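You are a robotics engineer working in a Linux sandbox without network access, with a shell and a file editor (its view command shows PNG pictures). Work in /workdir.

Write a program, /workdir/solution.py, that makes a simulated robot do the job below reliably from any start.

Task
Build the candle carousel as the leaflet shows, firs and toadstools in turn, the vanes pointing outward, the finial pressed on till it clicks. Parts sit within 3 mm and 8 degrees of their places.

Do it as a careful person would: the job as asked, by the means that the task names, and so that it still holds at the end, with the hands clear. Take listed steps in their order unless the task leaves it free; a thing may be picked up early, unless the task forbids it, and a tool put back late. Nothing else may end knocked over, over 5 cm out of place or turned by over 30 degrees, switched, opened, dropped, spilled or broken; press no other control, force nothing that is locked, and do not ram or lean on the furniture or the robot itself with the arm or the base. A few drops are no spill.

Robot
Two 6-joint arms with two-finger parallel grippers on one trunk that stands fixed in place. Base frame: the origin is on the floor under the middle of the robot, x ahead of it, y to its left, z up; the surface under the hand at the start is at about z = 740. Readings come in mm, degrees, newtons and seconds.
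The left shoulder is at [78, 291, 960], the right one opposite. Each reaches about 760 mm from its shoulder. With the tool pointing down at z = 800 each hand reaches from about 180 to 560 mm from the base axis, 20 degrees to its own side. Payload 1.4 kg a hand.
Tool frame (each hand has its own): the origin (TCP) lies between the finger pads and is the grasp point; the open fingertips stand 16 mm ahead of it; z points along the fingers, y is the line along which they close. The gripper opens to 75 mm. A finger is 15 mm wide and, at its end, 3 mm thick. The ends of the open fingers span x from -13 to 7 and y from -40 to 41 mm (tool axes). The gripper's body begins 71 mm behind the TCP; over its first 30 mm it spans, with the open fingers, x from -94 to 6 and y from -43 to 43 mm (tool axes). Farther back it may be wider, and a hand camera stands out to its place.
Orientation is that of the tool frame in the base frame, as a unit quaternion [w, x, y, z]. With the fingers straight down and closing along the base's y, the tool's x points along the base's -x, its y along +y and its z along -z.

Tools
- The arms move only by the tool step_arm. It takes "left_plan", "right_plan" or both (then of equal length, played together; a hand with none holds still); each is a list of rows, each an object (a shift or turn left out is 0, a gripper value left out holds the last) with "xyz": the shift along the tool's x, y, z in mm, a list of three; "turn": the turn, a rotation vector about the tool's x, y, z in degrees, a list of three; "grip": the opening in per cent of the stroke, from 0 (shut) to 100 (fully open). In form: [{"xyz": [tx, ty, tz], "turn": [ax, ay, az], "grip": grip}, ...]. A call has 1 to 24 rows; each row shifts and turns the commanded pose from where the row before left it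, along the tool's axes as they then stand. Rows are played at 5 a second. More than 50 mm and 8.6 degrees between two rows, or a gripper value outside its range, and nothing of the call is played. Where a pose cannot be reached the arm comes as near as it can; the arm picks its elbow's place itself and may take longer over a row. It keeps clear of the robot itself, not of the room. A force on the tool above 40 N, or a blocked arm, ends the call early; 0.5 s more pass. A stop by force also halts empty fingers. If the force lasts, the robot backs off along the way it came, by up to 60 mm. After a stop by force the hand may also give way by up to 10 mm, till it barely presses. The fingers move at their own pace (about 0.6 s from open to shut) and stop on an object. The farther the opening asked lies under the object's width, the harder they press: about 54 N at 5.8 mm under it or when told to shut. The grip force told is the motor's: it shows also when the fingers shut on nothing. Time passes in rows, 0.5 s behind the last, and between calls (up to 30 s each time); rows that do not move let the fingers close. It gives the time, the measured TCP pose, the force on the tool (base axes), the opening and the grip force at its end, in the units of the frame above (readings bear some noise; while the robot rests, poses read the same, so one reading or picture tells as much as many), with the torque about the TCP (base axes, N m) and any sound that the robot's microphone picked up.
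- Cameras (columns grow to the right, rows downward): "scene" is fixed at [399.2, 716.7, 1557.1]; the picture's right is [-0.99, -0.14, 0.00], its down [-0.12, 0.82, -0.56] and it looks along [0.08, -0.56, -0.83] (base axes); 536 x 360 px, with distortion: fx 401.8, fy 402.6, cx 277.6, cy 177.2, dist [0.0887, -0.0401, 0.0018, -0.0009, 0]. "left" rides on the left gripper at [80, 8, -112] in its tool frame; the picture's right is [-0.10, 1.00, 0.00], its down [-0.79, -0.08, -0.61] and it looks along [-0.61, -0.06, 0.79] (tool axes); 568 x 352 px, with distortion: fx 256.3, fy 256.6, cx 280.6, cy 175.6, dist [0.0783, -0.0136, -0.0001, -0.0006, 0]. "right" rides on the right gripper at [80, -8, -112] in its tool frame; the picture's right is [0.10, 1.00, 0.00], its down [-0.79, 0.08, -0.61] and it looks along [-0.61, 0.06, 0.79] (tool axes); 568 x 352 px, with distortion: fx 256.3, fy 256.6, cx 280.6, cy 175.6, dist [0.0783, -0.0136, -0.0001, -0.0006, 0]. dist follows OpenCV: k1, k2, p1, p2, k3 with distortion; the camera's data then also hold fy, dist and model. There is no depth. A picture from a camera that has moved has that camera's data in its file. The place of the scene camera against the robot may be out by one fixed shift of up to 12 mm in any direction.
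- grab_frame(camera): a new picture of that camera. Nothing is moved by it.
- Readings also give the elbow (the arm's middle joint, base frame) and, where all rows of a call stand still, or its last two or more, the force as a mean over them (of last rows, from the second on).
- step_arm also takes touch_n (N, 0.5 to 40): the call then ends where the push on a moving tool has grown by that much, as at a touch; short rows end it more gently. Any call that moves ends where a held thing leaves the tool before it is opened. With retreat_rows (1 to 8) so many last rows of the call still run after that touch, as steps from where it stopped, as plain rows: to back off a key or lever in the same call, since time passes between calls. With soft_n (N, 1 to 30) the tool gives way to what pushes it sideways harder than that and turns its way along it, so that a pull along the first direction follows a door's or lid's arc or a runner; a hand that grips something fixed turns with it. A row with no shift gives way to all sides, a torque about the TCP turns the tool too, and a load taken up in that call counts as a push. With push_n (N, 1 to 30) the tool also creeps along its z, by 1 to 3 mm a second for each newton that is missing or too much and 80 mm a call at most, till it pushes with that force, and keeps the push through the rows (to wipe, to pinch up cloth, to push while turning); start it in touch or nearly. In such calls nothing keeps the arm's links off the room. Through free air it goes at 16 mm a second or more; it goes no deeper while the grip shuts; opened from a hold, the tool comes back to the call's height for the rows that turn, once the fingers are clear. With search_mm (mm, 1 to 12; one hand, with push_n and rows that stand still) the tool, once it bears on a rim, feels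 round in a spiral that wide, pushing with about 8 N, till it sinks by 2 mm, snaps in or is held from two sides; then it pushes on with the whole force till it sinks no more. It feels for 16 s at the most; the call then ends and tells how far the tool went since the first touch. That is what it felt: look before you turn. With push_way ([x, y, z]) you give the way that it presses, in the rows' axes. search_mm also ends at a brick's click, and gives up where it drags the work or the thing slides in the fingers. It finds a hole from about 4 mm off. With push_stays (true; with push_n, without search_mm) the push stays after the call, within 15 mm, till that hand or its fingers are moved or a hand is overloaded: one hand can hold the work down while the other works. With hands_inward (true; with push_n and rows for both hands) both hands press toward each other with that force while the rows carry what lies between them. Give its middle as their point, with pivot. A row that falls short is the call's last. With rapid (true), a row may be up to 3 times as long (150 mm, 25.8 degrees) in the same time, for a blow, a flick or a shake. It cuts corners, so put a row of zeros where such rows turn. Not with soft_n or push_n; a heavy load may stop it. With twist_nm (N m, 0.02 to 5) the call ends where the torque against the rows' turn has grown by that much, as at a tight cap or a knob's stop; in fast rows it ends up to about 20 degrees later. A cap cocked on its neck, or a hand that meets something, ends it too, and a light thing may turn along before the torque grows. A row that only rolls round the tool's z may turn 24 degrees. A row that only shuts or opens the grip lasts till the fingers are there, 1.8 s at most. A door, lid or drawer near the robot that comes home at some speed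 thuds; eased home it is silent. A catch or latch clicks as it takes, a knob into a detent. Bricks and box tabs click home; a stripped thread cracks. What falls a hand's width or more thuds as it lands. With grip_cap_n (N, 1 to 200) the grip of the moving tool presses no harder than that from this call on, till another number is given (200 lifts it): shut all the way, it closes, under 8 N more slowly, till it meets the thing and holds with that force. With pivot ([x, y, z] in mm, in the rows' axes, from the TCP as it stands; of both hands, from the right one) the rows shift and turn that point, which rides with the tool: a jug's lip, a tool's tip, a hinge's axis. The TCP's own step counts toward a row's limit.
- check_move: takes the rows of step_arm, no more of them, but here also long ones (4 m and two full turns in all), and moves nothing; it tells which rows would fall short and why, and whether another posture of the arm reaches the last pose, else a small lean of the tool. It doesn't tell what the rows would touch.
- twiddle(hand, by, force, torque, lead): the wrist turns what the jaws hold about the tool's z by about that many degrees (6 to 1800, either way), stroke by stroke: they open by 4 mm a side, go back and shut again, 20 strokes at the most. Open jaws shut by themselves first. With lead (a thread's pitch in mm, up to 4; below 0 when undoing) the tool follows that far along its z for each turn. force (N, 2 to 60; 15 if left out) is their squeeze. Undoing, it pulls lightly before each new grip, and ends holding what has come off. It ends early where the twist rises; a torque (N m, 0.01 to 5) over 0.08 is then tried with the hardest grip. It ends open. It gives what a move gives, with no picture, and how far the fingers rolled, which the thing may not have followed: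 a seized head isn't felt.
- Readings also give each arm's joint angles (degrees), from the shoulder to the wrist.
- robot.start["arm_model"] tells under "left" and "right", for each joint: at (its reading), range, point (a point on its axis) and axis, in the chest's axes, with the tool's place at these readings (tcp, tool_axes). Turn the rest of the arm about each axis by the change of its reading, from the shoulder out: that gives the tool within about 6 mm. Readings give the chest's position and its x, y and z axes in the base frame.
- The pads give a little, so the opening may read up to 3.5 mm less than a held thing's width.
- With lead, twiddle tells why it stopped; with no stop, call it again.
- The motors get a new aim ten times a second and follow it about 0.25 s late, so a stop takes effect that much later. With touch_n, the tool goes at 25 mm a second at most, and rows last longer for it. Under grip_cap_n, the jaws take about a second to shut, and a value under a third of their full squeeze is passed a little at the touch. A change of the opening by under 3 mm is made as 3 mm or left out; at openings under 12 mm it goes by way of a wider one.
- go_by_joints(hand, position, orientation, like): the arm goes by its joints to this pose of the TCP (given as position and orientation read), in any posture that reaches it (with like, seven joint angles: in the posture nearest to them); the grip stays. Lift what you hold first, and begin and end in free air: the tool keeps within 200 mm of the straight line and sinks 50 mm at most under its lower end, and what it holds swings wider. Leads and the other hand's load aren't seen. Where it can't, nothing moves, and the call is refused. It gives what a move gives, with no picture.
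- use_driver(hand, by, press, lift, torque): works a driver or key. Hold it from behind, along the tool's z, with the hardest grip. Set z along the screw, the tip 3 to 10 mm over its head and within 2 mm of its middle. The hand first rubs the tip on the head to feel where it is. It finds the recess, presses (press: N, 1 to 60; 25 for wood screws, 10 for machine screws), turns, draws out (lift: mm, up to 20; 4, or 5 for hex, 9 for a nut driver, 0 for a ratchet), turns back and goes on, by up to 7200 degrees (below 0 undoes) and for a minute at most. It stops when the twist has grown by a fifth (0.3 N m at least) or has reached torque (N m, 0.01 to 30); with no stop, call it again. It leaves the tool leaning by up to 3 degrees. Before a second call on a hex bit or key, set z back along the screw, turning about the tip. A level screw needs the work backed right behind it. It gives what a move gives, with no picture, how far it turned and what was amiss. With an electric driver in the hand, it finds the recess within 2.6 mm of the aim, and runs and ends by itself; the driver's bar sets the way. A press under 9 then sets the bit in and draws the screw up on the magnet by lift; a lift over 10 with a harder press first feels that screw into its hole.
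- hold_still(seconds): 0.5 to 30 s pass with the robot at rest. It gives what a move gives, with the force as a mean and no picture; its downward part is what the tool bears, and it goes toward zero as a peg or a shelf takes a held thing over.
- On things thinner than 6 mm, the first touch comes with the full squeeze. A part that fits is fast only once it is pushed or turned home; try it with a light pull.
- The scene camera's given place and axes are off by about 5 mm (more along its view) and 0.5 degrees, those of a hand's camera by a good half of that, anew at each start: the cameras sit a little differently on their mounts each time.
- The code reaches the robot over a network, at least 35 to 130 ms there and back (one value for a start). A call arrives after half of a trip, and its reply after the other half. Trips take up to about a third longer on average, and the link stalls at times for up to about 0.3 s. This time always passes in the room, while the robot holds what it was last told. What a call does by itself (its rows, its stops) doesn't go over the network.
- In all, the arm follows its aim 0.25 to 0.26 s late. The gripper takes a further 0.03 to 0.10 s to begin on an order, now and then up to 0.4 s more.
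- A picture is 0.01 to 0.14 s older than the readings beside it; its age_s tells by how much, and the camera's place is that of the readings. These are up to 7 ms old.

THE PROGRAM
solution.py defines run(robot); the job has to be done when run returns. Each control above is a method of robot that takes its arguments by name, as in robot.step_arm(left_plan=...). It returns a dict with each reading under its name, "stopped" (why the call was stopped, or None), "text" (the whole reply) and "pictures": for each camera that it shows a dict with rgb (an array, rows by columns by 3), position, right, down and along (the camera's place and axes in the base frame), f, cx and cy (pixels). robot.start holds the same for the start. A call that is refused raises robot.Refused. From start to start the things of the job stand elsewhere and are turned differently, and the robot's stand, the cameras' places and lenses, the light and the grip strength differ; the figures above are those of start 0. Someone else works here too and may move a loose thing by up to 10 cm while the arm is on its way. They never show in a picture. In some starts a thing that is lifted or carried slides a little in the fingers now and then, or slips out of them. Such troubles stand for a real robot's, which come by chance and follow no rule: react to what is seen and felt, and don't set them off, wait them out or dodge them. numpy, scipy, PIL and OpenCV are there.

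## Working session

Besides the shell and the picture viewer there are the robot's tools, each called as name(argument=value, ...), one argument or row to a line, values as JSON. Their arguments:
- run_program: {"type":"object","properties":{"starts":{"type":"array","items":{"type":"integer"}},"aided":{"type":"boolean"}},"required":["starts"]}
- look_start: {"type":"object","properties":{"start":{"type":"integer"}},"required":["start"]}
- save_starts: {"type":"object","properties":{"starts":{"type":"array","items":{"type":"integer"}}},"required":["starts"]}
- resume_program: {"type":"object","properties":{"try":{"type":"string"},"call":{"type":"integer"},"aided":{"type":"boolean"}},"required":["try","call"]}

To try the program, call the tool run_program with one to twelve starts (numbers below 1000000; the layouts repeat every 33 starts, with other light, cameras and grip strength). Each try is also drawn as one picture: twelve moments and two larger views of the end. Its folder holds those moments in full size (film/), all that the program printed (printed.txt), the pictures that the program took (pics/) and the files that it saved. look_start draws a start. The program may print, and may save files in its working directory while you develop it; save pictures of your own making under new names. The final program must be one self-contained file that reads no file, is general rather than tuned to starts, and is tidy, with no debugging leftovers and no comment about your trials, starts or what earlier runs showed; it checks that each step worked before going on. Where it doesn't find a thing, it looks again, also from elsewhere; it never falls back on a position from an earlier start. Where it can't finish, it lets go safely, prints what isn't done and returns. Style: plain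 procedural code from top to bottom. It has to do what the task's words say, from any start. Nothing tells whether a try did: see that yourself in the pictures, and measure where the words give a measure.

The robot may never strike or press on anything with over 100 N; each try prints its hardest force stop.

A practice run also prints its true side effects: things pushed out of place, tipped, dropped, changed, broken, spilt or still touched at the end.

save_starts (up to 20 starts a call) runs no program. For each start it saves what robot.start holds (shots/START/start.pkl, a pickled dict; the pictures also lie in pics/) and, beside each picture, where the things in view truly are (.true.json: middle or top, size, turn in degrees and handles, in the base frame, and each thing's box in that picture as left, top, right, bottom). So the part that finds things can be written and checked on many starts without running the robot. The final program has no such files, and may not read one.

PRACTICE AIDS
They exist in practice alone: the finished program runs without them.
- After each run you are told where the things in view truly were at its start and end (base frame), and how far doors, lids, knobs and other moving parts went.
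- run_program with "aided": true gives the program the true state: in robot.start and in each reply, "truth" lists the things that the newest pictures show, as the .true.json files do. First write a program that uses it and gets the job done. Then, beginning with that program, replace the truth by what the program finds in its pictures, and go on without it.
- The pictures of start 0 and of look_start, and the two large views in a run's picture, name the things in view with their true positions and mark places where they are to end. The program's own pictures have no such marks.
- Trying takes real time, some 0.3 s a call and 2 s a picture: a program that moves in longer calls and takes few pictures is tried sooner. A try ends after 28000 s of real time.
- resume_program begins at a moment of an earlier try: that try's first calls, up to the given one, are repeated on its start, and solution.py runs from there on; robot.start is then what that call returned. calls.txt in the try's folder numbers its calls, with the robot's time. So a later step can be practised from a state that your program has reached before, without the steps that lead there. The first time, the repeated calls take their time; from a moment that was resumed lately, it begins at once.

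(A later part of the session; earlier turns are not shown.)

```bash
cd /workdir && cat src/h_plan.py
```

```text
# ---------------------------------------------------------------- ways to hold the parts
# A set of grasps has the tool's poses on the part (T), the part's width between the fingers, and a cost for each.

OPENING, RELEASE, BACK_OFF = 14.0, 9.0, 45.0
ROUND = spin(np.arange(0, 360, 10))
SYMMETRY = dict({kind: ROUND for kind in SHAPES}, beam=np.array([np.eye(4), spin(180), FLIPPED_BEAM, FLIPPED_BEAM @ spin(180)]),
                vane=spin([0]))


def suits(kind, grasp, width):
    """Whether the open gripper gets to a grasp from outside the part, and closes without meeting another bit of it."""
    points = apply(inv(grasp), SHAPES[kind].skin[::2])
    folded = np.c_[points[:, 0], abs(points[:, 1]) - width / 2, points[:, 2]]
    inside = (abs(points[:, 0]) < 15) & (folded[:, 1] < OPENING / 2) & (points[:, 2] < 18 - BACK_OFF)
    return (not inside.any() and gap_to(FINGERS[1], folded) > -1.1 and gap_to(PALM, points) > 6
            and all(gap_to(FINGERS[1], folded + (0, -OPENING / 2, back)) > 2 for back in (10, 20, 35)))


def grasp_set(rows):
    return Bag(**dict(zip(('T', 'width', 'cost'), map(np.array, zip(*rows)))))


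def blindness(kind, grasp):
    """A cost for a grasp in which the hand's camera looks along an upright part, and so cannot see how it leans."""
    sight = angle(grasp[:3, :3] @ (80, 0, -112), UP)
    return 8 * (1 - ramp(sight, 15, 45)) * (kind in ('fir', 'toadstool', 'pillar', 'candle'))


def grasps_at(kind, spots):
    """The grasps that close along the y axis of the spots, from all round that axis and at several depths."""
    return grasp_set([(T, width, cost + 0.5 * abs(depth - depths[0]) + blindness(kind, T))
                      for spot, width, cost, depths in spots
                      for pitch, depth in zip(*grid(range(-180, 180, 10), depths))
                      for T in [spot @ pointing(0, pitch) @ at(0, 0, -depth)] if suits(kind, T, width)])


def both_ways(spot, *rest):
    return [(spot, *rest), (spot @ spin(180), *rest)]


SPOTS = dict(
    turntable=[(at(0, 0, 68), 13.8, 0, (2,)), (at(0, 0, 125), 5.7, 6, (2,))],
    fir=[(at(0, 0, 19), 24.4, 0, (6, 10)), (at(0, 0, 30.5), 20.4, 8, (7,)), (at(0, 0, 10.5), 11.6, 4, (8, 11))],
    toadstool=[(at(0, 0, 29), 24.8, 0, (2, 8)), (at(0, 0, 16), 14, 0, (6, 10))],
    pillar=[(at(0, 0, 62), 15.1, 0, (2, 8)), (at(0, 0, 102), 15.9, 5, (3, 8))],
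    candle=[(at(0, 0, 45), 13.8, 0, (2, 8)), (at(0, 0, 52), 13.8, 2, (6, 10)), (at(0, 0, 12), 13.8, 8, (2, 8))],
    beam=[(at(x, 0, 4.5), 18, abs(x) / 12, (10.5, 8)) for x in (-45, -25, 25, 45)]
    + [(at(x, 0, 4.5) @ spin(90, X), 9, 6, (5,)) for x in (-40, 40)],
    hub=[(at(0, 0, 33), 12, 0, (7, 10)), (at(-26, 0, 18) @ spin(90, X), 12, 8, (5,)),
         (at(-26, 0, 18) @ spin(-90, X), 12, 8, (5,))],
    vane=both_ways(at(0, 0, 22.5), 11.6, 2, (10,)) + both_ways(BLADE @ at(62, 0), 36, 8, (8, 11))
    + both_ways(BLADE @ at(30, 0) @ spin(90, X), 2, 5, (8, 12)) + both_ways(BLADE @ at(58, 0) @ spin(90, X), 2, 7, (8, 13, 18))
    + [(at(0, 0, 6) @ spin(a), 5.9, 12, (10,)) for a in (0, 90, 180, 270)],
    finial=[(at(0, 0, BALL), 24, 0, (6, 9))])
PINCHES = {kind: [(*spot[:3], spot[3][0]) for spot in spots] for kind, spots in SPOTS.items()}
PINCHES['vane'] += (both_ways(at(0, 0, 14.5) @ spin(90, X), 25, 6, 7) + both_ways(at(0, 0, 20), 11.6, 2, 8)
                    + both_ways(BLADE @ at(26, 0), 23, 6, 8) + both_ways(BLADE @ at(44, 0), 30, 6, 8)
                    + both_ways(BLADE @ at(44, 0) @ spin(90, X), 2, 5, 12))
GRASPS = {kind: grasps_at(kind, spots) for kind, spots in SPOTS.items()}
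AXLES = dict(turntable=GRASPS['turntable'], hub=grasps_at('hub', [(at(0, 0, 35), 11.2, 0, (9,)), (at(0, 0, 44), 5.2, 3, (10,))]))


def hold_of(hand):
    return grasp_set([(inv(hand.held.T), hand.width, 0)])


# ---------------------------------------------------------------- choosing how to take, to pass and to set a part

SWAP_COST, TURN_COST, TOO_DEAR = 22, 18, 58
PUSHES = dict({kind: (3, 6, 9) for kind in SHAPES}, finial=(6, 12, 16, 20, 24, 28, 32, 20, 32))


def strain(hand, q):
    """A cost for joints that are near their limits, near the robot's body or where something went wrong before."""
    cost = 0.4 * np.maximum(0, 14 - joint_room(q)) + 0.02 * abs(q[..., 4]) + 0.02 * abs(q[..., 5])
    cost += 0.5 * np.maximum(0, -28 - q[..., 1]) + 0.8 * np.maximum(0, -48 - q[..., 2])
    return cost + sum(15 * np.exp(-(norm(q - bad) / 20) ** 2) for bad in hand.shunned)


def tightness(spare):
    return np.where(spare > 0, 12 / (1 + np.maximum(spare, 0)) - 1, np.inf)


def pose_costs(hand, tools, gaps, around, lift, slack=0, load=None, push=0):
    """Costs of tool poses that the open hand enters along its fingers, pushes down at and leaves upward.

    There is a row of poses for each gap. The cost is infinite where a pose won't do or its row has better ones.
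    """
    costs, spare = np.full(tools.shape[:2], np.inf), np.full(tools.shape[:2], 10.0)
    q = np.zeros(tools.shape[:2] + (4, 6))
    near = joint_room(joints_for(hand, tools)) > -2 * slack
    T = tools[near]
    q[near] = joints_for(hand, np.stack([T, T @ at(0, 0, -15), at(0, 0, lift) @ T, T @ at(0, 0, -BACK_OFF)], 1))
    near[near] = joint_room(q[near]).min(1) > -2 * slack
    near[near] = joint_room(q[near, 0] + strain_for(q[near, 0], push)) > -2 * slack - 2
    costs[near] = strain(hand, q[near]).max(1) + np.where(own_room(q[near]).min(1) > 0, 0, np.inf)
    for stations, stride, keep in (((0,), 12, 60), ((0, 2, 3), 5, 12), ((0,), 1, 4), ((1, 2, 3), 2, 2)):
        total = costs + tightness(spare)
        np.put_along_axis(costs, np.argsort(total, 1)[:, keep:], np.inf, 1)
        rows, columns = np.nonzero(np.isfinite(costs + total))
        for station, first in zip(*grid(stations, range(0, len(rows), 150))):
            some = rows[first:first + 150], columns[first:first + 150]
            points = body_points(hand, q[(*some, station)], gaps[some[0]], load, stride)
            spare[some] = np.minimum(spare[some], room(around, *points) + slack)
    return costs + tightness(spare)


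def best_poses(hand, poses, grasps, opening, around, lift, slack=0, push=0):
    """For each grasp the cost and the index of the best one of a part's poses."""
    costs = pose_costs(hand, poses @ grasps.T[:, None], grasps.width + opening, around, lift, slack, push=push)
    return costs.min(1), costs.argmin(1)


def seat_poses(kind, seats):
    return np.concatenate([world(seat) @ SYMMETRY[kind] for seat in seats])


def takes_from(kind, T, width):
    """How the other hand may take a part that is held so: costs, and poses on the part, for each grasp and spin."""
    grasps = GRASPS[kind]
    takes = SYMMETRY[kind][::1 + len(SYMMETRY[kind]) * len(grasps.T) // 3000] @ grasps.T[:, None]
    fingers = [FINGERS[side].skin + (0, side * gap / 2, -back) for side in (-1, 1) for gap, back in
               ((width, 0), (width + RELEASE, 0), (width + RELEASE, 20))]
    giver = cKDTree(np.concatenate([*fingers, thinned(PALM.skin, 1.3)]), balanced_tree=False)
    spare = np.where(angle((inv(T) @ takes)[..., :3, 2], UP) > 50, 10.0, 0)
    for opening, back, stride in ((OPENING, 0, 12), (0, 0, 3), (OPENING, 0, 3), (OPENING, 20, 6)):
        some = np.nonzero(spare > 0)
        points, needs = gripper_points(grasps.width[some[0]] + opening, stride)
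        points = apply(inv(T) @ takes[some] @ at(0, 0, -back), points)
        spare[some] = np.minimum(spare[some], (giver.query(points, distance_upper_bound=40)[0] - 2 * needs + 1.5).min(1, initial=10))
    return tightness(spare) + grasps.cost[:, None], takes


def has_leeway(hand, tools):
    """Whether the arm has some degrees to spare at tool poses, and where it backs off from them."""
    able = joint_room(joints_for(hand, tools)) > 5
    able[able] = joint_room(joints_for(hand, tools[able] @ at(0, 0, -BACK_OFF))) > 5
    return able


def meeting_tools(job, hand):
    """Many poses of a tool in the free air between the two arms, all well within its reach."""
    places = apply(job.stand.T, RANDOM.uniform((300, -110, 930), (470, 110, 1100), (80000, 3)))
    tools = frame(places, Rotation.random(len(places), random_state=RANDOM).as_matrix())
    return tools[has_leeway(hand, tools)]


def meeting(job, kind, giver, T, width, take, take_width, arounds):
    """The cost and the giver's tool pose of the best place to pass a part from one grasp to another."""
    taker = other(job, giver)
    tools = np.array([giver.meetings, giver.meetings @ inv(T) @ take])
    tools = tools[:, has_leeway(taker, tools[1])]
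    if tools.shape[1] < 4:
        return np.inf, None
    q = [joints_for(hand, poses) for hand, poses in zip((giver, taker), tools)]
    best = np.argsort(strain(giver, q[0]) + strain(taker, q[1]))[:16]
    load = apply(inv(T), SHAPES[kind].corners)
    costs = sum(pose_costs(hand, poses[best, None], np.full(len(best), gap + OPENING), arounds[hand], 0, -2, load)[:, 0]
                for hand, poses, gap, load in zip((giver, taker), tools, (width, take_width), (load, None)))
    a, b = (body_points(hand, joints[best], 0, None, 12) for hand, joints in zip((giver, taker), q))
    apart = norm(a[0][:, :, None] - b[0][:, None]) - a[1][:, None] - b[1]
    costs[np.minimum(apart[:, -10:].min((1, 2)), apart[:, :, -10:].min((1, 2))) < 10] = np.inf
    return costs.min() / 2, tools[0, best[costs.argmin()]]


def best_swap(job, kind, giver, T, width, endings, arounds, limit, twice):
    """The best change of hands after which a part can be set, at once or with a second change, or None."""
    taker, widths = other(job, giver), GRASPS[kind].width
    costs, takes = takes_from(kind, T, width)
    best, tries = Bag(cost=limit), 0
    totals = SWAP_COST + costs + (SWAP_COST + endings[giver].min() if twice else endings[taker][:, None])
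    order = np.argsort((totals + twice * RANDOM.uniform(0, 10, costs.shape)).ravel())
    for k, j in zip(*np.unravel_index(order, costs.shape)):
        if not totals[k, j] < best.cost - 1 or tries > (5 if twice else 12):
            break
        cost, tool = meeting(job, kind, giver, T, width, takes[k, j], widths[k], arounds)
        tries += 0.04 if tool is None else 0.4 if cost == np.inf else 1
        cost += SWAP_COST + costs[k, j] + (0 if twice else endings[taker][k])
        if twice and cost < best.cost:
            back = best_swap(job, kind, taker, takes[k, j], widths[k], endings, arounds, best.cost - cost, False)
            cost += back.cost if back else np.inf
        if cost < best.cost:
            best = Bag(cost=cost, tool=tool, T=takes[k, j], width=widths[k])
    return best if best.cost < limit else None


def endings_for(job, kind, seats, arounds):
    """For each hand and grasp, what it costs to set a part on the best of the seats."""
    return {hand: GRASPS[kind].cost + best_poses(hand, seat_poses(kind, seats), GRASPS[kind], RELEASE, arounds[hand],
                                                 seats[0].depth + 10, 0, max(PUSHES[kind]))[0] for hand in job.hands}


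def exact_picks(hand, part, around, slack):
    grasps, spins = GRASPS[part.kind], SYMMETRY[part.kind]
    costs, best = best_poses(hand, world(part) @ spins, grasps, OPENING, around, 35, slack)
    return [Bag(part=part, hand=hand, T=spins[best[k]] @ grasps.T[k], width=grasps.width[k], number=k,
                effort=costs[k] + grasps.cost[k] / 2) for k in np.nonzero(np.isfinite(costs))[0]]


def skewed_picks(hand, part, around, slack, count=80000):
    """Picks that close somewhat askew on a part. The fingers hold it so, or turn it straight as they shut."""
    rows = RANDOM.integers(len(PINCHES[part.kind]), size=count)
    places, widths, costs, depths = (np.array(column)[rows] for column in zip(*PINCHES[part.kind]))
    skews, shallow = RANDOM.normal(size=(count, 3)) * (17, 0, 17), RANDOM.uniform(-3, 4, count)
    T = (RANDOM.choice(SYMMETRY[part.kind], count) @ places @ turn(skews) @ pointing(0, RANDOM.uniform(-180, 180, count))
         @ frame(np.outer(np.minimum(depths + shallow, np.maximum(depths, 11.5)), -UP)))
    some = np.nonzero((norm(skews) < 42) & (T[:, :3, 2] @ world(part)[2, :3] < -0.5))[0]
    some = some[joint_room(joints_for(hand, world(part) @ T[some])) > -slack][:2000]
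    x, y, z = np.moveaxis(apply(inv(T[some]), part.shape.skin[::1 + len(part.shape.skin) // 1500]), -1, 0)
    within = (z < 15) & (x < 9.5) & (x > 0.94 * z - 19)
    low, high = np.where(within, y, 99).min(1), np.where(within, y, -99).max(1)
    T, spans, excess = T[some] @ frame(np.outer(low + high, Y / 2)), high - low, high - low - widths[some]
    costs = (costs + 0.35 * norm(skews) + shallow)[some] + np.where((spans > 0) & (excess < 16), 0.3 * abs(excess), np.inf)
    costs += pose_costs(hand, world(part) @ T[:, None], spans + OPENING, around, 35, slack)[:, 0]
    return [Bag(part=part, hand=hand, T=T[k], width=spans[k], number=None, effort=costs[k] + 8)
            for k in np.argsort(costs)[:40] if costs[k] < np.inf and suits(part.kind, T[k], spans[k])]


def add_onward_costs(job, picks, endings, arounds):
    """Notes what it costs to set the part after each pick: at once or, for the easiest picks, by changing hands."""
    least = min(costs.min() for costs in endings.values())
    for pick in picks:
        pick.onward = np.inf if pick.number is None else endings[pick.hand][pick.number]
    for twice, count in ((False, 12), (True, 6)):
        for pick in sorted(picks, key=lambda pick: pick.effort + RANDOM.uniform(0, 4))[:count]:
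            limit = min(3 * TOO_DEAR, *[p.effort + p.onward for p in picks]) - pick.effort
            if limit > (1 + twice) * SWAP_COST + least + 8:
                swap = best_swap(job, pick.part.kind, pick.hand, pick.T, pick.width, endings, arounds, limit, twice)
                pick.onward = swap.cost if swap else pick.onward


def pick_cost(pick):
    return pick.effort + min(pick.onward, 3 * TOO_DEAR)


def plan_pick(job, parts, seats):
    """The part, the hand and the grasp with which one of the seats is filled most easily, or None."""
    arounds = {hand: surroundings(job, hand, partner=()) for hand in job.hands}
    endings, picks = endings_for(job, parts[0].kind, seats, arounds), []
    for picker, slack in ((exact_picks, 0), (skewed_picks, 0), (exact_picks, 2), (skewed_picks, 2), (skewed_picks, 3)):
        if not picks or not slack and min(map(pick_cost, picks)) > TOO_DEAR:
            more = [pick for part in parts for hand in job.hands
                    for pick in picker(hand, part, surroundings(job, hand, [part], partner=()), slack)]
            add_onward_costs(job, more, endings, arounds)
            picks += more
    return min(picks, key=pick_cost, default=None)


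def plan_seating(job, hand, seats):
    """The cost, the seat and the part's pose on it for the best way to set what a hand holds."""
    kind, around = hand.held.kind, surroundings(job, hand, partner=())
    poses = seat_poses(kind, seats)
    cost, k = best_poses(hand, poses, hold_of(hand), RELEASE, around, seats[0].depth + 10, 1.2, max(PUSHES[kind]))
    return Bag(cost=cost[0], seat=seats[k[0] * len(seats) // len(poses)], T=poses[k[0]])


def plan_turn(job, hand, seats):
    """The cost and the degrees of the best turn of the seats' wheel after which a held part can be set."""
    wheel, pose, turns = seats[0].parent, seats[0].parent.T, []
    for degrees in (-135, -90, -60, -30, 30, 60, 90, 135, 180):
        wheel.T = pose @ spin(degrees)
        turns.append(Bag(cost=TURN_COST + abs(degrees) / 6 + plan_seating(job, hand, seats).cost, degrees=degrees))
    wheel.T = pose
    return min(turns, key=lambda turn: turn.cost)


def plan_swap(job, hand, seats, limit):
    kind, hold = hand.held.kind, hold_of(hand)
    arounds = {h: surroundings(job, h, [hand.held], partner=()) for h in job.hands}
    endings = endings_for(job, kind, seats, arounds)
    return (best_swap(job, kind, hand, hold.T[0], hand.width, endings, arounds, limit, False)
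            or best_swap(job, kind, hand, hold.T[0], hand.width, endings, arounds, limit, True))
```

```bash
cd /workdir && cat src/i_track.py
```

```text
# ---------------------------------------------------------------- following the parts with the cameras
# Each kind has seats on the kit or on a carrier. The depth is how far a part goes down from its first touch.

def seats_on(carrier, poses, depth):
    return Bag(carrier=carrier, poses=poses, depth=depth)


FIGURE_SEATS = seats_on('turntable', frame(ring(33, 4, 26.3)), 7.5)
SEATS = dict(turntable=seats_on(None, [at(0, 0, 7.8)], 21.8), fir=FIGURE_SEATS, toadstool=FIGURE_SEATS,
             pillar=seats_on(None, [T @ at(0, 0, 4.7) for T in PILLAR_HOLES], 13),
             candle=seats_on(None, frame(CUPS + BASE_TOP * UP), 12),
             beam=seats_on(None, [at(0, 0, 112.4) @ spin(90)], 45.4),
             hub=seats_on(None, [at(0, 0, 137.8)], 20),
             vane=seats_on('hub', spin(np.arange(0, 360, 60)) @ at(28, 0, 10.6), 11.4),
             finial=seats_on('hub', [at(0, 0, 39.8)], 8.2))
GUIDES = dict(fir=['turntable'], toadstool=['turntable'], beam=['turntable', 'pillar'], hub=['turntable'],
              vane=['hub'], finial=['hub'])
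WHEELS = dict(turntable=90, hub=60)
SEEN = 0.42
EMPTY, SQUEEZE = 0.45, 1.2


def seated(job, *kinds):
    return [part for part in job.parts if part.kind in kinds and part.seat is not None]


def lying(job, *kinds):
    return [part for part in job.parts if part.kind in kinds and part.seat is None and part.parent is None]


def free_seats(job, kind):
    """The empty seats for a kind. Firs and toadstools take theirs in turn."""
    row = SEATS[kind]
    taken = {part.seat.number: part.kind for part in seated(job, *SEATS) if SEATS[part.kind] is row}
    carrier = seated(job, row.carrier)[0] if row.carrier else None
    return [node(T, carrier, depth=row.depth, number=k) for k, T in enumerate(row.poses) if k not in taken
            and (row is not FIGURE_SEATS or all((j - k) % 2 == (name != kind) for j, name in taken.items()))]


def next_seats(job, kind):
    """The seats to fill next. The far candles go first, since the near ones would stand in their way."""
    seats = free_seats(job, kind)
    return [seat for seat in seats if kind == 'candle' and seat.T[0, 3] > 0] or seats


def swaying(part):
    """Lets a fit move a seated part as far as it has play on its seat."""
    if part.kind in WHEELS:
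        return loose(part, spread(1, (2, 2, 8)))
    unknown = loose(part, spread(0.5, (2, 2, 4)), SEATS[part.kind].depth * UP * (part.kind != 'beam'))
    unknown.prior = part.seat.T
    return unknown


def with_riders(job, parts):
    return [*parts, *[rider for part in parts for rider in riders(job, part)]]


def fit_together(job, views, parts, unknowns=(), widths=(4, 2, 1.2)):
    """Fits the cameras, the seated parts and the parts that the unknowns free to the views. Returns the contours."""
    bodies = [*parts, *[unknown.node for unknown in unknowns]]
    lines = fit([(view, body) for view in views for body in bodies],
                [*[loose(view.tool, view.doubt) for view in views], *map(swaying, parts), *unknowns], scene(job), widths)[0]
    for view in views:
        if view.tool is view.hand.tool:
            view.hand.fix = inv(modelled_pose(view.hand, view.hand.q, view.hand.errors)) @ view.tool.T
    return lines


def spin_match(job, views, wheel, degrees):
    """How well a wheel's holes, and the parts on it, match the views when it is turned about so far. Also its pose."""
    bodies = [body for body in with_riders(job, [wheel]) if body.kind != 'finial']
    poses, wheel.T = [body.T for body in bodies], wheel.T @ spin(degrees)
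    free = [loose(wheel, spread(0.5, (1, 1, 3))), *map(swaying, bodies[1:])] if bodies[1:] else []
    lines = fit([(view, body) for view in views for body in bodies], free, scene(job), (3, 2) if free else (2,))[0]
    matches = [np.concatenate([[]] + [line.match[(line.left == DARK) | (body is not wheel)]
                                      for line in lines if line.body is body]) for body in bodies]
    result = np.mean([(match.sum() + 3) / (len(match) + 10) for match in matches]), wheel.T
    for body, pose in zip(bodies, poses):
        body.T = pose
    return result


def find_spin(job, views, wheel):
    """Turns the turntable or the hub until its holes, and the parts on it, lie on those in the views."""
    carried = [rider for rider in riders(job, wheel) if rider.kind != 'finial']
    turns = np.arange(-WHEELS[wheel.kind] / 2, WHEELS[wheel.kind] / 2, 3)
    results = [spin_match(job, views, wheel, 0)]
    if carried and results[0][0] > 0.5:
        turns = []
    elif carried:
        for view in views:
            view.covered = mask_of(view, view.blockers + [hand.held for hand in job.hands if hand.held])
        turns = np.arange(-180, 180, 1.5)
        scores = sum(rate(views, part.shape, wheel.T @ spin(turns) @ part.T, 60) for part in carried)
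        peaks = scores == np.max([np.roll(scores, k) for k in range(-8, 9)], 0)
        turns = turns[peaks][np.argsort(-scores[peaks])[:4]]
    results += [spin_match(job, views, wheel, degrees) for degrees in turns]
    turns = np.r_[0, turns]
    best = np.argmax([match for match, _ in results] - 0.05 * ramp(abs(turns), 0, 20))
    DEBUG('spin', wheel.kind, turns[best], str(np.sort([r[0] for r in results])[-4:].round(2)), round(results[0][0], 2), quiet=not best and results[0][0] > .5)  #DEV
    if results[best][0] > 0.33:
        wheel.T = results[best][1]


def follow_wheels(job, views, parts):
    for wheel in parts:
        if wheel.kind in WHEELS:
            find_spin(job, views, wheel)


def find_seated(job, views):
    """Finds the parts that were given up for lost but sit on a seat."""
    for kind, row in SEATS.items():
        for seat in free_seats(job, kind) if row.carrier is None or seated(job, row.carrier) else []:
            part = new_part(kind, world(seat))
            near = views_of(job, views, apply(part.T, MARKS[kind].point), 6) if missing(job, kind) else []
            if len(near) > 1 and refine(job, part, near, spread(1, 2), (3, 1.5)) > SURE:
                part.T, part.parent, part.seat = inv(world(seat) @ inv(seat.T)) @ part.T, seat.parent, seat
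                if is_home(part):
                    job.parts.append(part)
                    follow_wheels(job, near[:3], [part])


def in_hand(part, shift, degrees):
    return loose(part, spread(shift, degrees), apply(inv(part.T), (0, 0, 0)))


def straightened(part):
    """The poses that a held part would have if the fingers had turned it straight."""
    spots = part.T @ np.array([pinch[0] for pinch in PINCHES[part.kind]])
    spots = spots[angle(spots[:, :3, 1], Y) < 55]
    turns = at(0, 0, 8) @ tilt(spots[:, :3, 1], Y) @ at(0, 0, -8)
    return frame(-Y * (turns @ spots)[:, :3, 3]) @ turns @ part.T


def find_held(job, hand, views):
    """Looks for a held part round where it should be, as it may have slid. Returns how well it then matches."""
    part, poses = hand.held, [hand.held.T]
    for view in views:
        view.covered = mask_of(view, view.blockers)
    for guesses, spreads in (([part.T], (7, 1, 7, 6, 14, 6)), (straightened(part), (5, 0.5, 5, 2, 14, 2))):
        if len(guesses) and (part.kind == 'vane' or len(poses) == 1):
            steps = RANDOM.normal(size=(5000, 6)) * spreads * np.repeat([1, part.kind != 'finial'], 3)
            trials = world(hand.tool) @ frame(steps[:, :3]) @ turn(steps[:, 3:]) @ RANDOM.choice(guesses, len(steps))
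            poses += [inv(world(hand.tool)) @ pose for pose in narrowed(views, part.kind, trials, 4, False)]
    results = []
    for part.T in poses:
        lines = fit([(view, part) for view in views], [in_hand(part, 3, 5)], scene(job), (4, 2, 1.2))[0]
        results.append((agreement(lines)[0], part.T))
    match, part.T = results[np.argmax([match - 0.06 * bool(k) for k, (match, _) in enumerate(results)])]
    DEBUG('find_held', [round(r[0], 2) for r in results], offset(poses[0], part.T, apply(inv(poses[0]), (0, 0, 0))))  #DEV
    return match


def check_hold(job, hand, views, guides=(), doubt=(1.5, 3)):
    """Fits the held part, and the seated ones that it goes on, to the views. Gives it up if it isn't there."""
    part, before = hand.held, hand.held.T
    lines = fit_together(job, views, with_riders(job, guides), [in_hand(part, *doubt)])
    match, count = agreement(lines, part)
    DEBUG('hold', part.kind, [round(agreement([l for l in lines if l.view is v], part)[0], 2) for v in views], count, hand.gap, offset(before, part.T, apply(inv(before), (0, 0, 0))), quiet=doubt[0] < 1 and match > .6)  #DEV
    worst = min([line.match.mean() for line in lines if line.body is part and len(line.match) > 20], default=1)
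    if hand.gap > EMPTY and (worst < 0.45 or abs(hand.gap + SQUEEZE - hand.width) > 2):
        part.T = before
        match, hand.width = find_held(job, hand, views), hand.gap + SQUEEZE
    if hand.gap < EMPTY:
        PICTURE('lost', views, apply(world(hand.tool), (0, 0, 0)), [part])  #DEV
        forget(job, part)
        raise Setback(f'the {part.kind} is not in the {hand.name} hand')
    return match if count > 20 else 1


def both_views(job):
    return [look(job, hand) for hand in job.hands]


def watch(job, hand, target, descent, anew):
    """Brings a hand's camera to where it sees a target across the other camera's line of sight, and looks.

    It looks along the holder's line of closing if it can, leaves the holder room to come down and, when it looks
    anew, does so from another side.
    """
    holder = other(job, hand)
    poses, tool = view_poses(hand, target, 190, 340), tool_pose(holder)
    theirs, ours = (unit(target - apply(tool_pose(h), h.mount[:3, 3])) for h in (holder, hand))
    cost = (60 * abs(poses.ways @ theirs) - 15 * abs(poses.ways @ tool[:3, 1]) + 0.2 * poses.distance + 20 * poses.across
            + 0.5 * abs(angle(poses.ways, -UP) - 60) + 25 * poses.base_hidden + strain(hand, poses.q)
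            + 60 * anew * ramp(-angle(poses.ways, ours), -45, -15))
    points = target + np.r_[ring(5, 4, -5), ring(5, 4, 15)]
    return go_and_look(job, hand, poses, cost, points, [holder.held], (0, descent / 2, descent)) or look(job, hand)


def notice_moves(job, view):
    """Forgets the loose parts that aren't where a view should plainly show them."""
    for part in lying(job, *SHAPES):
        if norm(apply(part.T, part.shape.middle) - eye(view)) < 380:
            trial = new_part(part.kind, part.T)
            others = [body for body in scene(job) if body is not part]
            match, count = agreement(fit([(view, trial)], [loose(trial, spread(1.5, 2))], [*others, trial], (3, 1.5))[0])
            if count > 30 and match < 0.45:  #DEV
                DEBUG('weak', part.kind, round(match, 2), count)  #DEV
            if count > 30 and match < 0.25:
                PICTURE('moved', [view], apply(part.T, part.shape.middle), [part])  #DEV
                forget(job, part)


def see_hole(view, finial):
    """Turns the finial's pose to its hole, if a view shows that: a dark spot in an evenly lit flat."""
    centre, ways = apply(world(finial), BALL * UP), unit(RANDOM.normal(size=(12000, 3)))
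    ways = ways[angle(ways, eye(view) - centre) < 55]
    poses = frame(centre) @ tilt(-world(finial)[:3, 2], ways) @ frame(R=world(finial)[:3, :3]) @ at(0, 0, -BALL)
    red = sample(view.image, pixels(view, apply(poses, np.r_[ring(1.3, 6), ring(4.8, 12)])))[..., 0] + 8
    flat = np.sort(red[:, 6:])
    scores = in_sight(eye(view), poses[:, :3, 3], view.blockers[:3]) * flat[:, 1] ** 2 / flat[:, -2] / red[:, :6].max(1)
    DEBUG('hole', scores.max().round(2), angle(ways[scores.argmax()], -world(finial)[:3, 2]).round(), angle(ways[scores.argmax()], eye(view) - centre).round())  #DEV
    if scores.max() > 1.45:
        set_world(finial, poses[scores.argmax()])
        finial.hole_seen = True


def find_hole(job, hand):
    """Shows the finial to the other camera from several sides until its hole is seen."""
    finial, viewer = hand.held, other(job, hand)
    sides = [-finial.T[:3, 2], *unit([(0, 0, 1), (1, 0, 0.3), (-1, 0, 0.3), (0, 1, 0.8), (0, -1, 0.8)])]
    toward = unit((-0.2, viewer.side, 0.5))
    for k, side in enumerate(sides):
        views = [look(job, hand)]
        see_hole(views[0], finial)
        if not finial.hole_seen and not (k and angle(side, sides[0]) < 30):
            q = joints_for(hand, hand.meetings)
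            rest(job, viewer)
            travel(job, hand, q[np.argmin(angle(hand.meetings[:, :3, :3] @ side, toward) + 2 * strain(hand, q))])
            centre, way = apply(world(finial), BALL * UP), world(hand.tool)[:3, :3] @ side
            poses = view_poses(viewer, centre, 170, 240)
            cost = angle(poses.ways, -way) + 0.2 * poses.distance + 20 * poses.across
            view = go_and_look(job, viewer, poses, cost, centre + ring(4, 4) + 12 * way, [finial])
            if view is not None:
                views = [look(job, hand), view]
                meet_views(job, hand, views)
                see_hole(view, finial)
                PICTURE('hole', views, centre, [finial], 20)  #DEV
        if finial.hole_seen:
            fit_together(job, views, [], [loose(finial, spread(0.5, 5), BALL * UP)], (2, 1.2))
            return


def meet_views(job, hand, views):
    """Fits a held part to views in the free air, where each arm's place is less well known to the other."""
    for view in views:
        view.doubt = view.doubt + spread(2.5, 0.3) * (view.hand is not hand)
    fit_together(job, views, [], [in_hand(hand.held, 1, 2)], (12, 8, 5))
    check_hold(job, hand, views)
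```

```bash
cd /workdir && cat src/j_steps.py src/k_run.py
```

```text
# ---------------------------------------------------------------- taking, passing and setting the parts

def reach_for(job, hand, part, grasp, measure):
    """Brings the open fingers round a part from just before it, and again while they end too far off."""
    aim_off = np.zeros(6)
    for gain in (1, 0.8, 0.6, 0):
        goal = world(part) @ grasp
        path = run_up(hand, goal, -35 * goal[:3, 2], 3) + aim_off
        if not (follow(job, hand, path[:1], 12) and play(job, hand, path)):
            raise Setback(f'the {hand.name} hand was stopped on its way to the {part.kind}')
        measure()
        miss = apply(inv(world(part) @ grasp), tool_pose(hand)[:3, 3])
        DEBUG('reach', miss, quiet=True)  #DEV
        if (abs(miss) < (1.6, 2.2, 1.8)).all():
            break
        aim_off += gain * (joints_for(hand, goal) - hand.q)
    DEBUG('reached', part.kind, gain, miss)  #DEV
    if norm(miss) > 6:
        raise Setback(f'the {hand.name} hand does not get round the {part.kind}')


def close_on(job, hand, part, grasp, width):
    """Shuts the fingers on a part, which then rides with the hand."""
    set_grip(job, hand, 0)
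    pose = inv(tool_pose(hand)) @ world(part)
    part.T, part.parent = frame(-Y * apply(pose @ grasp, (0, 0, 0))) @ pose, hand.tool
    hand.held, hand.width = part, width


def open_and_leave(job, hand, width):
    """Opens the fingers a little and draws them back."""
    set_grip(job, hand, width + RELEASE)
    for distance in (BACK_OFF, 30, 18):
        if glide(job, hand, tool_pose(hand) @ at(0, 0, -distance), 5):
            return


def roomiest_gap(job, hand, tool, width):
    """The opening that keeps the fingers the farthest from a part and from all else on their way in."""
    around, tools = surroundings(job, hand, partner=()), tool @ frame(np.outer((0, 12, 24, 36), -UP))

    def merit(gap):
        points, needs = gripper_points(gap)
        points = apply(tools, points)
        return 4 * room(around, points, needs, 4).min() + around[0].tree.query(points[:, needs < 5])[0].min() - gap / 50

    return max(np.minimum(width + OPENING + np.arange(0, 21, 4), 75), key=merit)


def take(job, pick):
    hand, part = pick.hand, pick.part

    def measure(doubt=0.5, widths=(3, 1.5)):
        view = look(job, hand)
        lines = fit_together(job, [view], [], [loose(part, spread(doubt, 2 * doubt), part.shape.middle)], widths)
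        return view, agreement(lines)

    rest(job, other(job, hand))
    set_grip(job, hand, roomiest_gap(job, hand, world(part) @ pick.T, pick.width))
    travel(job, hand, joints_for(hand, world(part) @ pick.T @ at(0, 0, -BACK_OFF)))
    before = part.T  #DEV
    view, (match, count) = measure(1.2, (7, 5, 3, 1.5))
    DEBUG('before', part.kind, round(match, 2), count, view.found, offset(before, part.T, part.shape.middle))  #DEV
    if match < 0.33 and count > 15:
        PICTURE('gone', [view], apply(part.T, part.shape.middle), [part])  #DEV
        forget(job, part)
    notice_moves(job, view)
    if part not in job.parts:
        raise Setback(f'the {part.kind} is not where it was')
    reach_for(job, hand, part, pick.T, measure)
    close_on(job, hand, part, pick.T, pick.width)
    middle = apply(world(part), part.shape.middle)
    threaded = part.kind == 'beam' and norm(middle[:2]) < 12
    if not any(glide(job, hand, at(0, 0, lift) @ tool_pose(hand), 4) for lift in ([175 - middle[2]] if threaded else [35, 22])):
        forget(job, part)
        open_and_leave(job, hand, pick.width + 3)
        raise Setback(f'the {part.kind} does not come up')
    view = look(job, hand)
    check_hold(job, hand, [view])
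    PICTURE('took', [view], apply(world(part), part.shape.middle), [part], 90)  #DEV


def hand_over(job, giver, swap):
    taker, part = other(job, giver), giver.held
    rest(job, taker)
    set_grip(job, taker, swap.width + OPENING)
    travel(job, giver, joints_for(giver, swap.tool))
    travel(job, taker, joints_for(taker, world(part) @ swap.T @ at(0, 0, -BACK_OFF)))
    meet_views(job, giver, both_views(job))
    reach_for(job, taker, part, swap.T, lambda: meet_views(job, giver, both_views(job)))
    PICTURE('swap', both_views(job), apply(world(part), part.shape.middle), [part], 70)  #DEV
    set_grip(job, taker, 0)
    if abs(taker.gap + 1 - swap.width) > 4:
        open_and_leave(job, taker, swap.width + 4)
        raise Setback(f'the {taker.name} hand did not get the {part.kind}')
    close_on(job, taker, part, swap.T, swap.width)
    giver.held = None
    open_and_leave(job, giver, giver.width + 3)
    meet_views(job, taker, both_views(job))
    rest(job, giver)
    taker.fix = np.eye(4)


def lay_down(job, hand):
    """Puts the held part on a free bit of the mat, as nearly at rest as the hand can."""
    rest(job, other(job, hand))
    part, around = hand.held, surroundings(job, hand)
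    tools = frame(RANDOM.uniform((-190, -380, 0), (90, 380, 0), (3000, 3))) @ pointing(*RANDOM.uniform((-120, -15), (120, 40), (3000, 2)).T)
    tools[:, 2, 3] += 2 - ground_gap(part.shape, tools @ part.T)
    middles = apply(tools @ part.T, part.shape.middle)
    usable = around[0].tree.query(middles)[0] > min(part.shape.radius, 35) + 20
    costs = middles[:, 2] + np.where(usable, 0, np.inf)
    best = np.argsort(costs)[:150]
    for lift in (0, 6, 15):
        costs[best] = pose_costs(hand, at(0, 0, lift) @ tools[best, None], np.full(len(best), hand.width + RELEASE), around,
                                 40, 0, load_points(hand))[:, 0] + 4 * middles[best, 2]
        if np.isfinite(costs[best]).any():
            tool = at(0, 0, lift) @ tools[best[costs[best].argmin()]]
            travel(job, hand, joints_for(hand, at(0, 0, 40) @ tool))
            look(job, hand)
            glide(job, hand, tool, 4)
            forget(job, part)
            open_and_leave(job, hand, hand.width + 3)
            return
    raise Setback(f'there is no room to lay the {part.kind} down')


def height_over(goal, part):
    return world(part)[2, 3] - world(goal)[2, 3]


def observe(job, hand, goal, depth, guides, anew=False):
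    """Brings the other camera to watch a goal, and finds the held part and the guides in both cameras' views."""
    mouth = world(goal)[:3, 3] + (depth + 8) * UP
    view = watch(job, other(job, hand), mouth, height_over(goal, hand.held) + 3, anew)
    views = [look(job, hand), view]
    check_hold(job, hand, views)
    follow_wheels(job, views, guides)
    check_hold(job, hand, views, guides)
    PICTURE('over', views, mouth, [hand.held, *guides])  #DEV


def line_up(job, hand, goal, height, guides, tremble):
    """Brings the held part to a height right over its goal: it comes down again and again, aiming off by its last miss."""
    part = hand.held
    mouths = block((-68, 0, 68), 0, 0) if part.kind == 'beam' else np.zeros((1, 3))

    def wanted(rise):
        return at(0, 0, rise) @ world(goal) @ inv(part.T)

    path, log = run_up(hand, wanted(height + 3), 9 * UP, tremble), []
    for gain in (1, 0.8, 0.5, 0.4, 0.35, 0.3, 0.3):
        if not (follow(job, hand, path[:1], 12) if norm(path[0] - hand.aim) > 4 else True) or not play(job, hand, path):
            raise Setback(f'the {part.kind} was stopped over its place')
        check_hold(job, hand, both_views(job), guides, (0.7, 1))
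        miss = apply(world(part), mouths) - apply(world(goal), mouths) - height * UP
        log.append(miss[len(miss) // 2].round(1))  #DEV
        if norm(miss[:, :2]).max() < 0.8 and miss[:, 2].mean() < 2.5:
            break
        if gain < 0.6 and miss[:, 2].mean() > 6:
            DEBUG('line_up', *log)  #DEV
            raise Setback(f'something is in the way of the {part.kind}')
        path += gain * np.nan_to_num(joints_for(hand, wanted(height)) - hand.q)
    DEBUG('line_up', *log)  #DEV


def enter(job, hand, goal, depth, guides, tremble=4.2):
    """Gets the held part's peg into its hole, or its hole onto its peg, which it meets so far above its goal."""
    part = hand.held
    for anew in (False, True, False, True):
        line_up(job, hand, goal, depth + 2, guides, tremble)
        for push, rows, wiggle in ((height_over(goal, part) - depth + 5, 2, 0), (1, 4, 2.5)):
            sink(job, hand, push, rows, wiggle)
            check_hold(job, hand, both_views(job), guides, (0.7, 1))
            DEBUG('entry', offset(world(goal), world(part))[:3] - depth * UP, hand.force)  #DEV
            if height_over(goal, part) < depth - 1.8:
                return
        glide(job, hand, at(0, 0, 10) @ tool_pose(hand))
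        if anew:
            observe(job, hand, goal, depth, guides, anew)
        else:
            follow_wheels(job, both_views(job), guides)
    raise Setback(f'the {part.kind} does not go into its place')


def thread_beam(job, hand, pose, guides):
    """Lowers the beam over the spindle's tip to just above the pillars. Returns its goal on their pins."""
    turntable, pillars = seated(job, 'turntable')[0], seated(job, 'pillar')
    enter(job, hand, node(frame(apply(turntable.T, 150 * UP) * (1, 1, 0)) @ pose), SEATS['beam'].depth, guides)
    goal = node(frame(np.mean([apply(pillar.T, 118 * UP) for pillar in pillars], 0) * (1, 1, 0)) @ pose)
    glide(job, hand, at(0, 0, 24) @ goal.T @ inv(hand.held.T), 4)
    return goal


def push_home(job, hand, goal, guides):
    """Pushes the held part down, ever harder, until the pictures show it home or the finial has clicked."""
    part = hand.held
    sink(job, hand, height_over(goal, part) + 2, 8, 1.8)
    easy = hand.aim
    for force in PUSHES[part.kind]:
        press(job, hand, easy + strain_for(hand.q, force))
        check_hold(job, hand, both_views(job), guides, (0.7, 1))
        DEBUG('pushed', force, offset(world(goal), world(part)), hand.force, job.clicked, hand.q.round())  #DEV
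        height, astray = height_over(goal, part), norm(offset(world(goal), world(part))[:2]) > 3
        if astray or (job.clicked if part.kind == 'finial' else height < 1.3):
            break
    press(job, hand, easy)
    if not job.clicked and (astray or height > 2.2):
        raise Setback(f'the {part.kind} does not go home')


def is_home(part):
    """Whether a seated part is on its seat."""
    pose = inv(part.seat.T) @ part.T
    turned = norm(turn_vector(pose)) if part.kind in ('vane', 'beam') else angle(pose[:3, 2], UP)
    return norm(apply(pose, SEATS[part.kind].depth * UP / 2) - SEATS[part.kind].depth * UP / 2) < 2.5 and turned < 7.5


def unseat(job, part):
    for rider in riders(job, part):
        forget(job, rider)
    part.T, part.parent, part.seat, part.steady = world(part), None, None, False


def sitting_match(job, part, views):
    """Fits a part, from its seat on, to the views. Returns how well it then matches them."""
    guides, part.T = [part.parent] if part.parent else [], part.seat.T.copy()
    follow_wheels(job, views, [part, *guides])
    others = [body for body in with_riders(job, guides) if body is not part]
    match, count = agreement(fit_together(job, views, others, [loose(part, spread(1.5, 3))], (5, 3, 2, 1.2)), part)
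    DEBUG('left', part.kind, round(match, 2), count, offset(part.seat.T, part.T), [offset(np.eye(4), g.T) for g in guides])  #DEV
    PICTURE('left', views[:2], apply(world(part), SEATS[part.kind].depth * UP), [part, *guides])  #DEV
    return match if count > 15 else SEEN


def examine(job, part):
    """Checks that a part which was let go sits on its seat, in doubt from other sides too. If not, it counts as loose."""
    match = sitting_match(job, part, both_views(job))
    if part.kind == 'finial' and job.clicked:
        return
    if match < SEEN or not is_home(part):
        match = sitting_match(job, part, look_round(job, world(part)[:3, 3]))
    if match < SEEN - 0.06:
        forget(job, part)
        raise Setback(f'the {part.kind} is not on its seat')
    if not is_home(part):
        unseat(job, part)
        raise Setback(f'the {part.kind} does not sit right')
    part.steady = part.kind in ('pillar', 'candle', 'beam')


def set_on(job, hand, seating):
    """Sets the held part on a seat, with the other hand's camera watching, and lets go of it."""
    part, seat = hand.held, seating.seat
    guides = seated(job, *GUIDES.get(part.kind, []))
    set_world(seat, seating.T)
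    rest(job, other(job, hand))
    travel(job, hand, joints_for(hand, at(0, 0, seat.depth + 22) @ seating.T @ inv(part.T)))
    observe(job, hand, seat, seat.depth, guides)
    if plan_seating(job, hand, [seat]).cost == np.inf or norm(offset(seating.T, world(seat))[:3]) > 12:
        raise Setback(f'the {part.kind} has slid, or its seat has turned away')
    goal, depth, above, job.clicked = seat, seat.depth, hand.aim, False
    try:
        if part.kind == 'beam':
            goal, depth = thread_beam(job, hand, seating.T, guides), 12.1
        elif part.kind == 'hub':
            goal = node(frame(apply(guides[0].T, 150 * UP) * (1, 1, 0)) @ seating.T)
        enter(job, hand, goal, depth, guides, 3 if part.kind == 'beam' else 4.2)
        push_home(job, hand, goal, guides)
    except Setback:
        if not glide(job, hand, at(0, 0, seat.depth + 20 - height_over(seat, part)) @ tool_pose(hand), 4):
            follow(job, hand, [above], 5)
        job.last_seen = world(seat)[:3, 3]
        raise
    play(job, hand, [hand.q])
    hand.held, part.T, part.parent, part.seat = None, seat.T.copy(), seat.parent, seat
    open_and_leave(job, hand, hand.width)
    examine(job, part)


def turn_wheel(job, wheel, degrees):
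    """Turns the turntable or the hub by its axle."""
    grasps, strokes = AXLES[wheel.kind], []
    path = wheel.T @ spin(np.linspace(0, degrees, 5))
    for hand in [hand for hand in job.hands if not hand.held]:
        tools = path[:, None, None] @ ROUND @ grasps.T[:, None]
        q = joints_for(hand, tools)
        usable = (joint_room(q).min(0) > 3) & (abs(np.diff(q, axis=0)).max((0, 3)) < 40)
        tools[0][~usable] = np.nan
        costs = pose_costs(hand, tools[0], grasps.width + OPENING, surroundings(job, hand, [wheel], partner=()), 0)
        fixed = surroundings(job, hand, with_riders(job, [wheel]), partner=())
        for k, j in zip(*np.nonzero(np.isfinite(costs))):
            leaving = joints_for(hand, tools[-1, k, j] @ at(0, 0, -BACK_OFF))
            if joint_room(leaving) > 0:
                spare = room(fixed, *body_points(hand, np.r_[q[1:, k, j], [leaving]], grasps.width[k] + OPENING, None, 3))
                cost = costs[k, j] + grasps.cost[k] + tightness(spare.min()) + strain(hand, q[-1, k, j])
                strokes.append(Bag(cost=cost, hand=hand, T=ROUND[j] @ grasps.T[k], width=grasps.width[k]))
    stroke = min(strokes, key=lambda stroke: stroke.cost, default=None)
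    if stroke is None or stroke.cost == np.inf:
        raise Setback(f'there is no way to turn the {wheel.kind}')
    hand, axle = stroke.hand, node(frame(wheel.T[:3, 3]) @ tilt(wheel.T[:3, 2], UP) @ frame(R=wheel.T[:3, :3]), kind=wheel.kind)
    DEBUG('turn', wheel.kind, degrees, hand.name, round(stroke.cost), stroke.T[:3, 3], angle(stroke.T[:3, 2], -UP))  #DEV
    rest(job, other(job, hand))
    set_grip(job, hand, stroke.width + OPENING)
    travel(job, hand, joints_for(hand, axle.T @ stroke.T @ at(0, 0, -BACK_OFF)))
    look(job, hand)
    reach_for(job, hand, axle, stroke.T, lambda: look(job, hand))
    set_grip(job, hand, 0)
    grip = inv(axle.T) @ tool_pose(hand)
    rows = joints_for(hand, axle.T @ spin(np.linspace(0, degrees, int(abs(degrees) / 3) + 2)[1:]) @ grip)
    play(job, hand, shaken(rows, 1, 1) + hand.aim - hand.q)
    wheel.T = wheel.T @ spin(turn_vector(inv(axle.T) @ tool_pose(hand) @ inv(grip))[2])
    play(job, hand, [hand.q])
    open_and_leave(job, hand, stroke.width + 3)
    inspect_wheel(job, hand, wheel)


def inspect_wheel(job, hand, wheel):
    """Finds how a wheel stands, from above."""
    target = apply(wheel.T, MARKS[wheel.kind].point)
    poses = view_poses(hand, target, 220, 300)
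    cost = angle(poses.ways, -UP) + 0.2 * poses.distance + 20 * poses.across
    view = go_and_look(job, hand, poses, cost, target + ring(30, 6, 8), with_riders(job, [wheel]))
    if view is not None:
        find_spin(job, [view], wheel)
        fit_together(job, [view], with_riders(job, [wheel]))
        PICTURE('wheel', [view], target, with_riders(job, [wheel]), 90)  #DEV


# ---------------------------------------------------------------- the job

STEPS = [('turntable',), ('fir', 'toadstool'), ('pillar',), ('candle',), ('beam',), ('hub',), ('vane',), ('finial',)]
PATIENCE = 9


def still_due(job, kinds):
    return [kind for kind in kinds if len(seated(job, kind)) < COUNTS[kind]]


def turn_toward_robot(job, seats):
    """Turns a wheel so that one of its seats comes nearer to the robot. Returns whether there was need to."""
    degrees = min([(340 - np.degrees(np.arctan2(*world(seat)[1::-1, 3]))) % 360 - 180 for seat in seats], key=abs)
    if abs(degrees) > 15:
        turn_wheel(job, seats[0].parent, np.clip(degrees, -60, 60))
    return abs(degrees) > 15


def fetch(job, kinds):
    """Takes the part that is the easiest to set, or first turns its wheel if its seats are hard to get at.

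    Parts that lie on the carousel go first, and so do vanes close to it, before the fan hangs over them.
    """
    close = [part for part in lying(job, *kinds) if norm(world(part)[:2, 3]) < 90
             or part.kind == 'vane' and norm(apply(part.T, part.shape.middle)) < 205]
    close = [part for part in close if part.kind == close[0].kind]
    pick = close and plan_pick(job, close, next_seats(job, close[0].kind))
    if not pick or pick.onward == np.inf:
        picks = [plan_pick(job, lying(job, kind), next_seats(job, kind)) for kind in kinds if lying(job, kind)]
        pick = min(filter(None, picks), key=pick_cost, default=None)
    if pick is None:
        forget(job, RANDOM.choice(lying(job, *kinds)))
        raise Setback(f'there is no way to take a {kinds[0]}')
    DEBUG('fetch', pick.part.kind, pick.hand.name, round(pick.effort), np.round(pick.onward), pick.number, describe(pick), apply(pick.part.T, pick.part.shape.middle).round(), round(angle(pick.part.T[:3, 2], UP)), round(roomiest_gap(job, pick.hand, pick.part.T @ pick.T, pick.width) - pick.width))  #DEV
    on_wheel = pick.part.kind in ('fir', 'toadstool', 'vane')
    if not (on_wheel and pick.onward > TOO_DEAR and turn_toward_robot(job, free_seats(job, pick.part.kind))):
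        take(job, pick)


def deliver(job, hand):
    """Sets the held part, or first passes it to the other hand, or lays it down to take it anew."""
    part = hand.held
    if check_hold(job, hand, [look(job, hand)]) < 0.33:
        lay_down(job, hand)
        raise Setback(f'it is not to be seen how the {part.kind} sits in the hand')
    if part.kind == 'finial' and not part.hole_seen:
        find_hole(job, hand)
        if not part.hole_seen:
            lay_down(job, hand)
            raise Setback('the hole of the finial is hidden')
    seats = next_seats(job, part.kind)
    seating = plan_seating(job, hand, seats)
    turning = plan_turn(job, hand, seats) if seats[0].parent and seating.cost > TURN_COST + 8 else seating
    least = min(seating.cost, turning.cost, 3 * TOO_DEAR)
    swap = plan_swap(job, hand, seats, least) if least > SWAP_COST + 10 else None
    DEBUG('deliver', part.kind, hand.name, round(seating.cost, 1), round(turning.cost, 1), swap and (round(swap.cost), describe(swap)))  #DEV
    if swap:
        hand_over(job, hand, swap)
    elif turning.cost < seating.cost:
        turn_wheel(job, seats[0].parent, np.clip(turning.degrees, -60, 60))
    elif seating.cost < np.inf:
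        set_on(job, hand, seating)
        if part.kind in WHEELS:
            rest(job, other(job, hand))
            inspect_wheel(job, hand, part)
    else:
        lay_down(job, hand)
        raise Setback(f'the {part.kind} cannot be set from this grasp')


def advance(job, kinds):
    """Does the next thing toward setting the parts of the kinds."""
    holders = [hand for hand in job.hands if hand.held]
    job.last_seen = job.last_seen if any(missing(job, kind) for kind in COUNTS) else None
    if holders and job.last_seen is None:
        deliver(job, holders[0])
    elif not lying(job, *kinds) or job.last_seen is not None:
        thorough = job.last_seen is None
        search(job)
        for hand in job.hands:
            hand.meetings = meeting_tools(job, hand)
        if thorough and not lying(job, *kinds):
            raise Setback(f'no {kinds[0]} is to be seen')
    else:
        fetch(job, kinds)


def build(job):
    """Works through the leaflet's steps until all are done, or until one has failed too often."""
    setbacks = dict.fromkeys(STEPS, 0)
    for _ in range(150):
        step = next((step for step in STEPS if still_due(job, step)), None)
        if step is None or setbacks[step] > PATIENCE:
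            return
        CHECKPOINT(job)  #DEV
        try:
            advance(job, still_due(job, step))
        except (Setback, job.robot.Refused) as trouble:
            print('Setback:', trouble)
            DEBUG('SETBACK', trouble)  #DEV
            setbacks[step] += 1
            for hand in job.hands:
                if norm(hand.aim - REST * (hand.side, 1, 1, 1, 1, 1)) > 1:
                    hand.shunned.append(hand.q)


def finish(job):
    """Lets go of what is held, takes the hands clear and tells what is left undone."""
    for hand in job.hands:
        try:
            if hand.held:
                lay_down(job, hand)
            rest(job, hand)
        except (Setback, job.robot.Refused) as trouble:
            print('Setback:', trouble)
    undone = {kind: COUNTS[kind] - len(seated(job, kind)) for kind in still_due(job, COUNTS)}
    if undone:
        print(f'Not done: these parts are not in their places: {undone}')
    else:
        print('The carousel is built.' if job.clicked else 'Not done: the finial is on, but was not heard to click.')


def run(robot):
    job = new_job(robot)
    for hand in job.hands:
        follow(job, hand, [REST * (hand.side, 1, 1, 1, 1, 1)])
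    build(job)
    finish(job)


DEBUG = FOUND = PICTURE = CHECKPOINT = odd = describe = lambda *a, **k: None  #DEV
```

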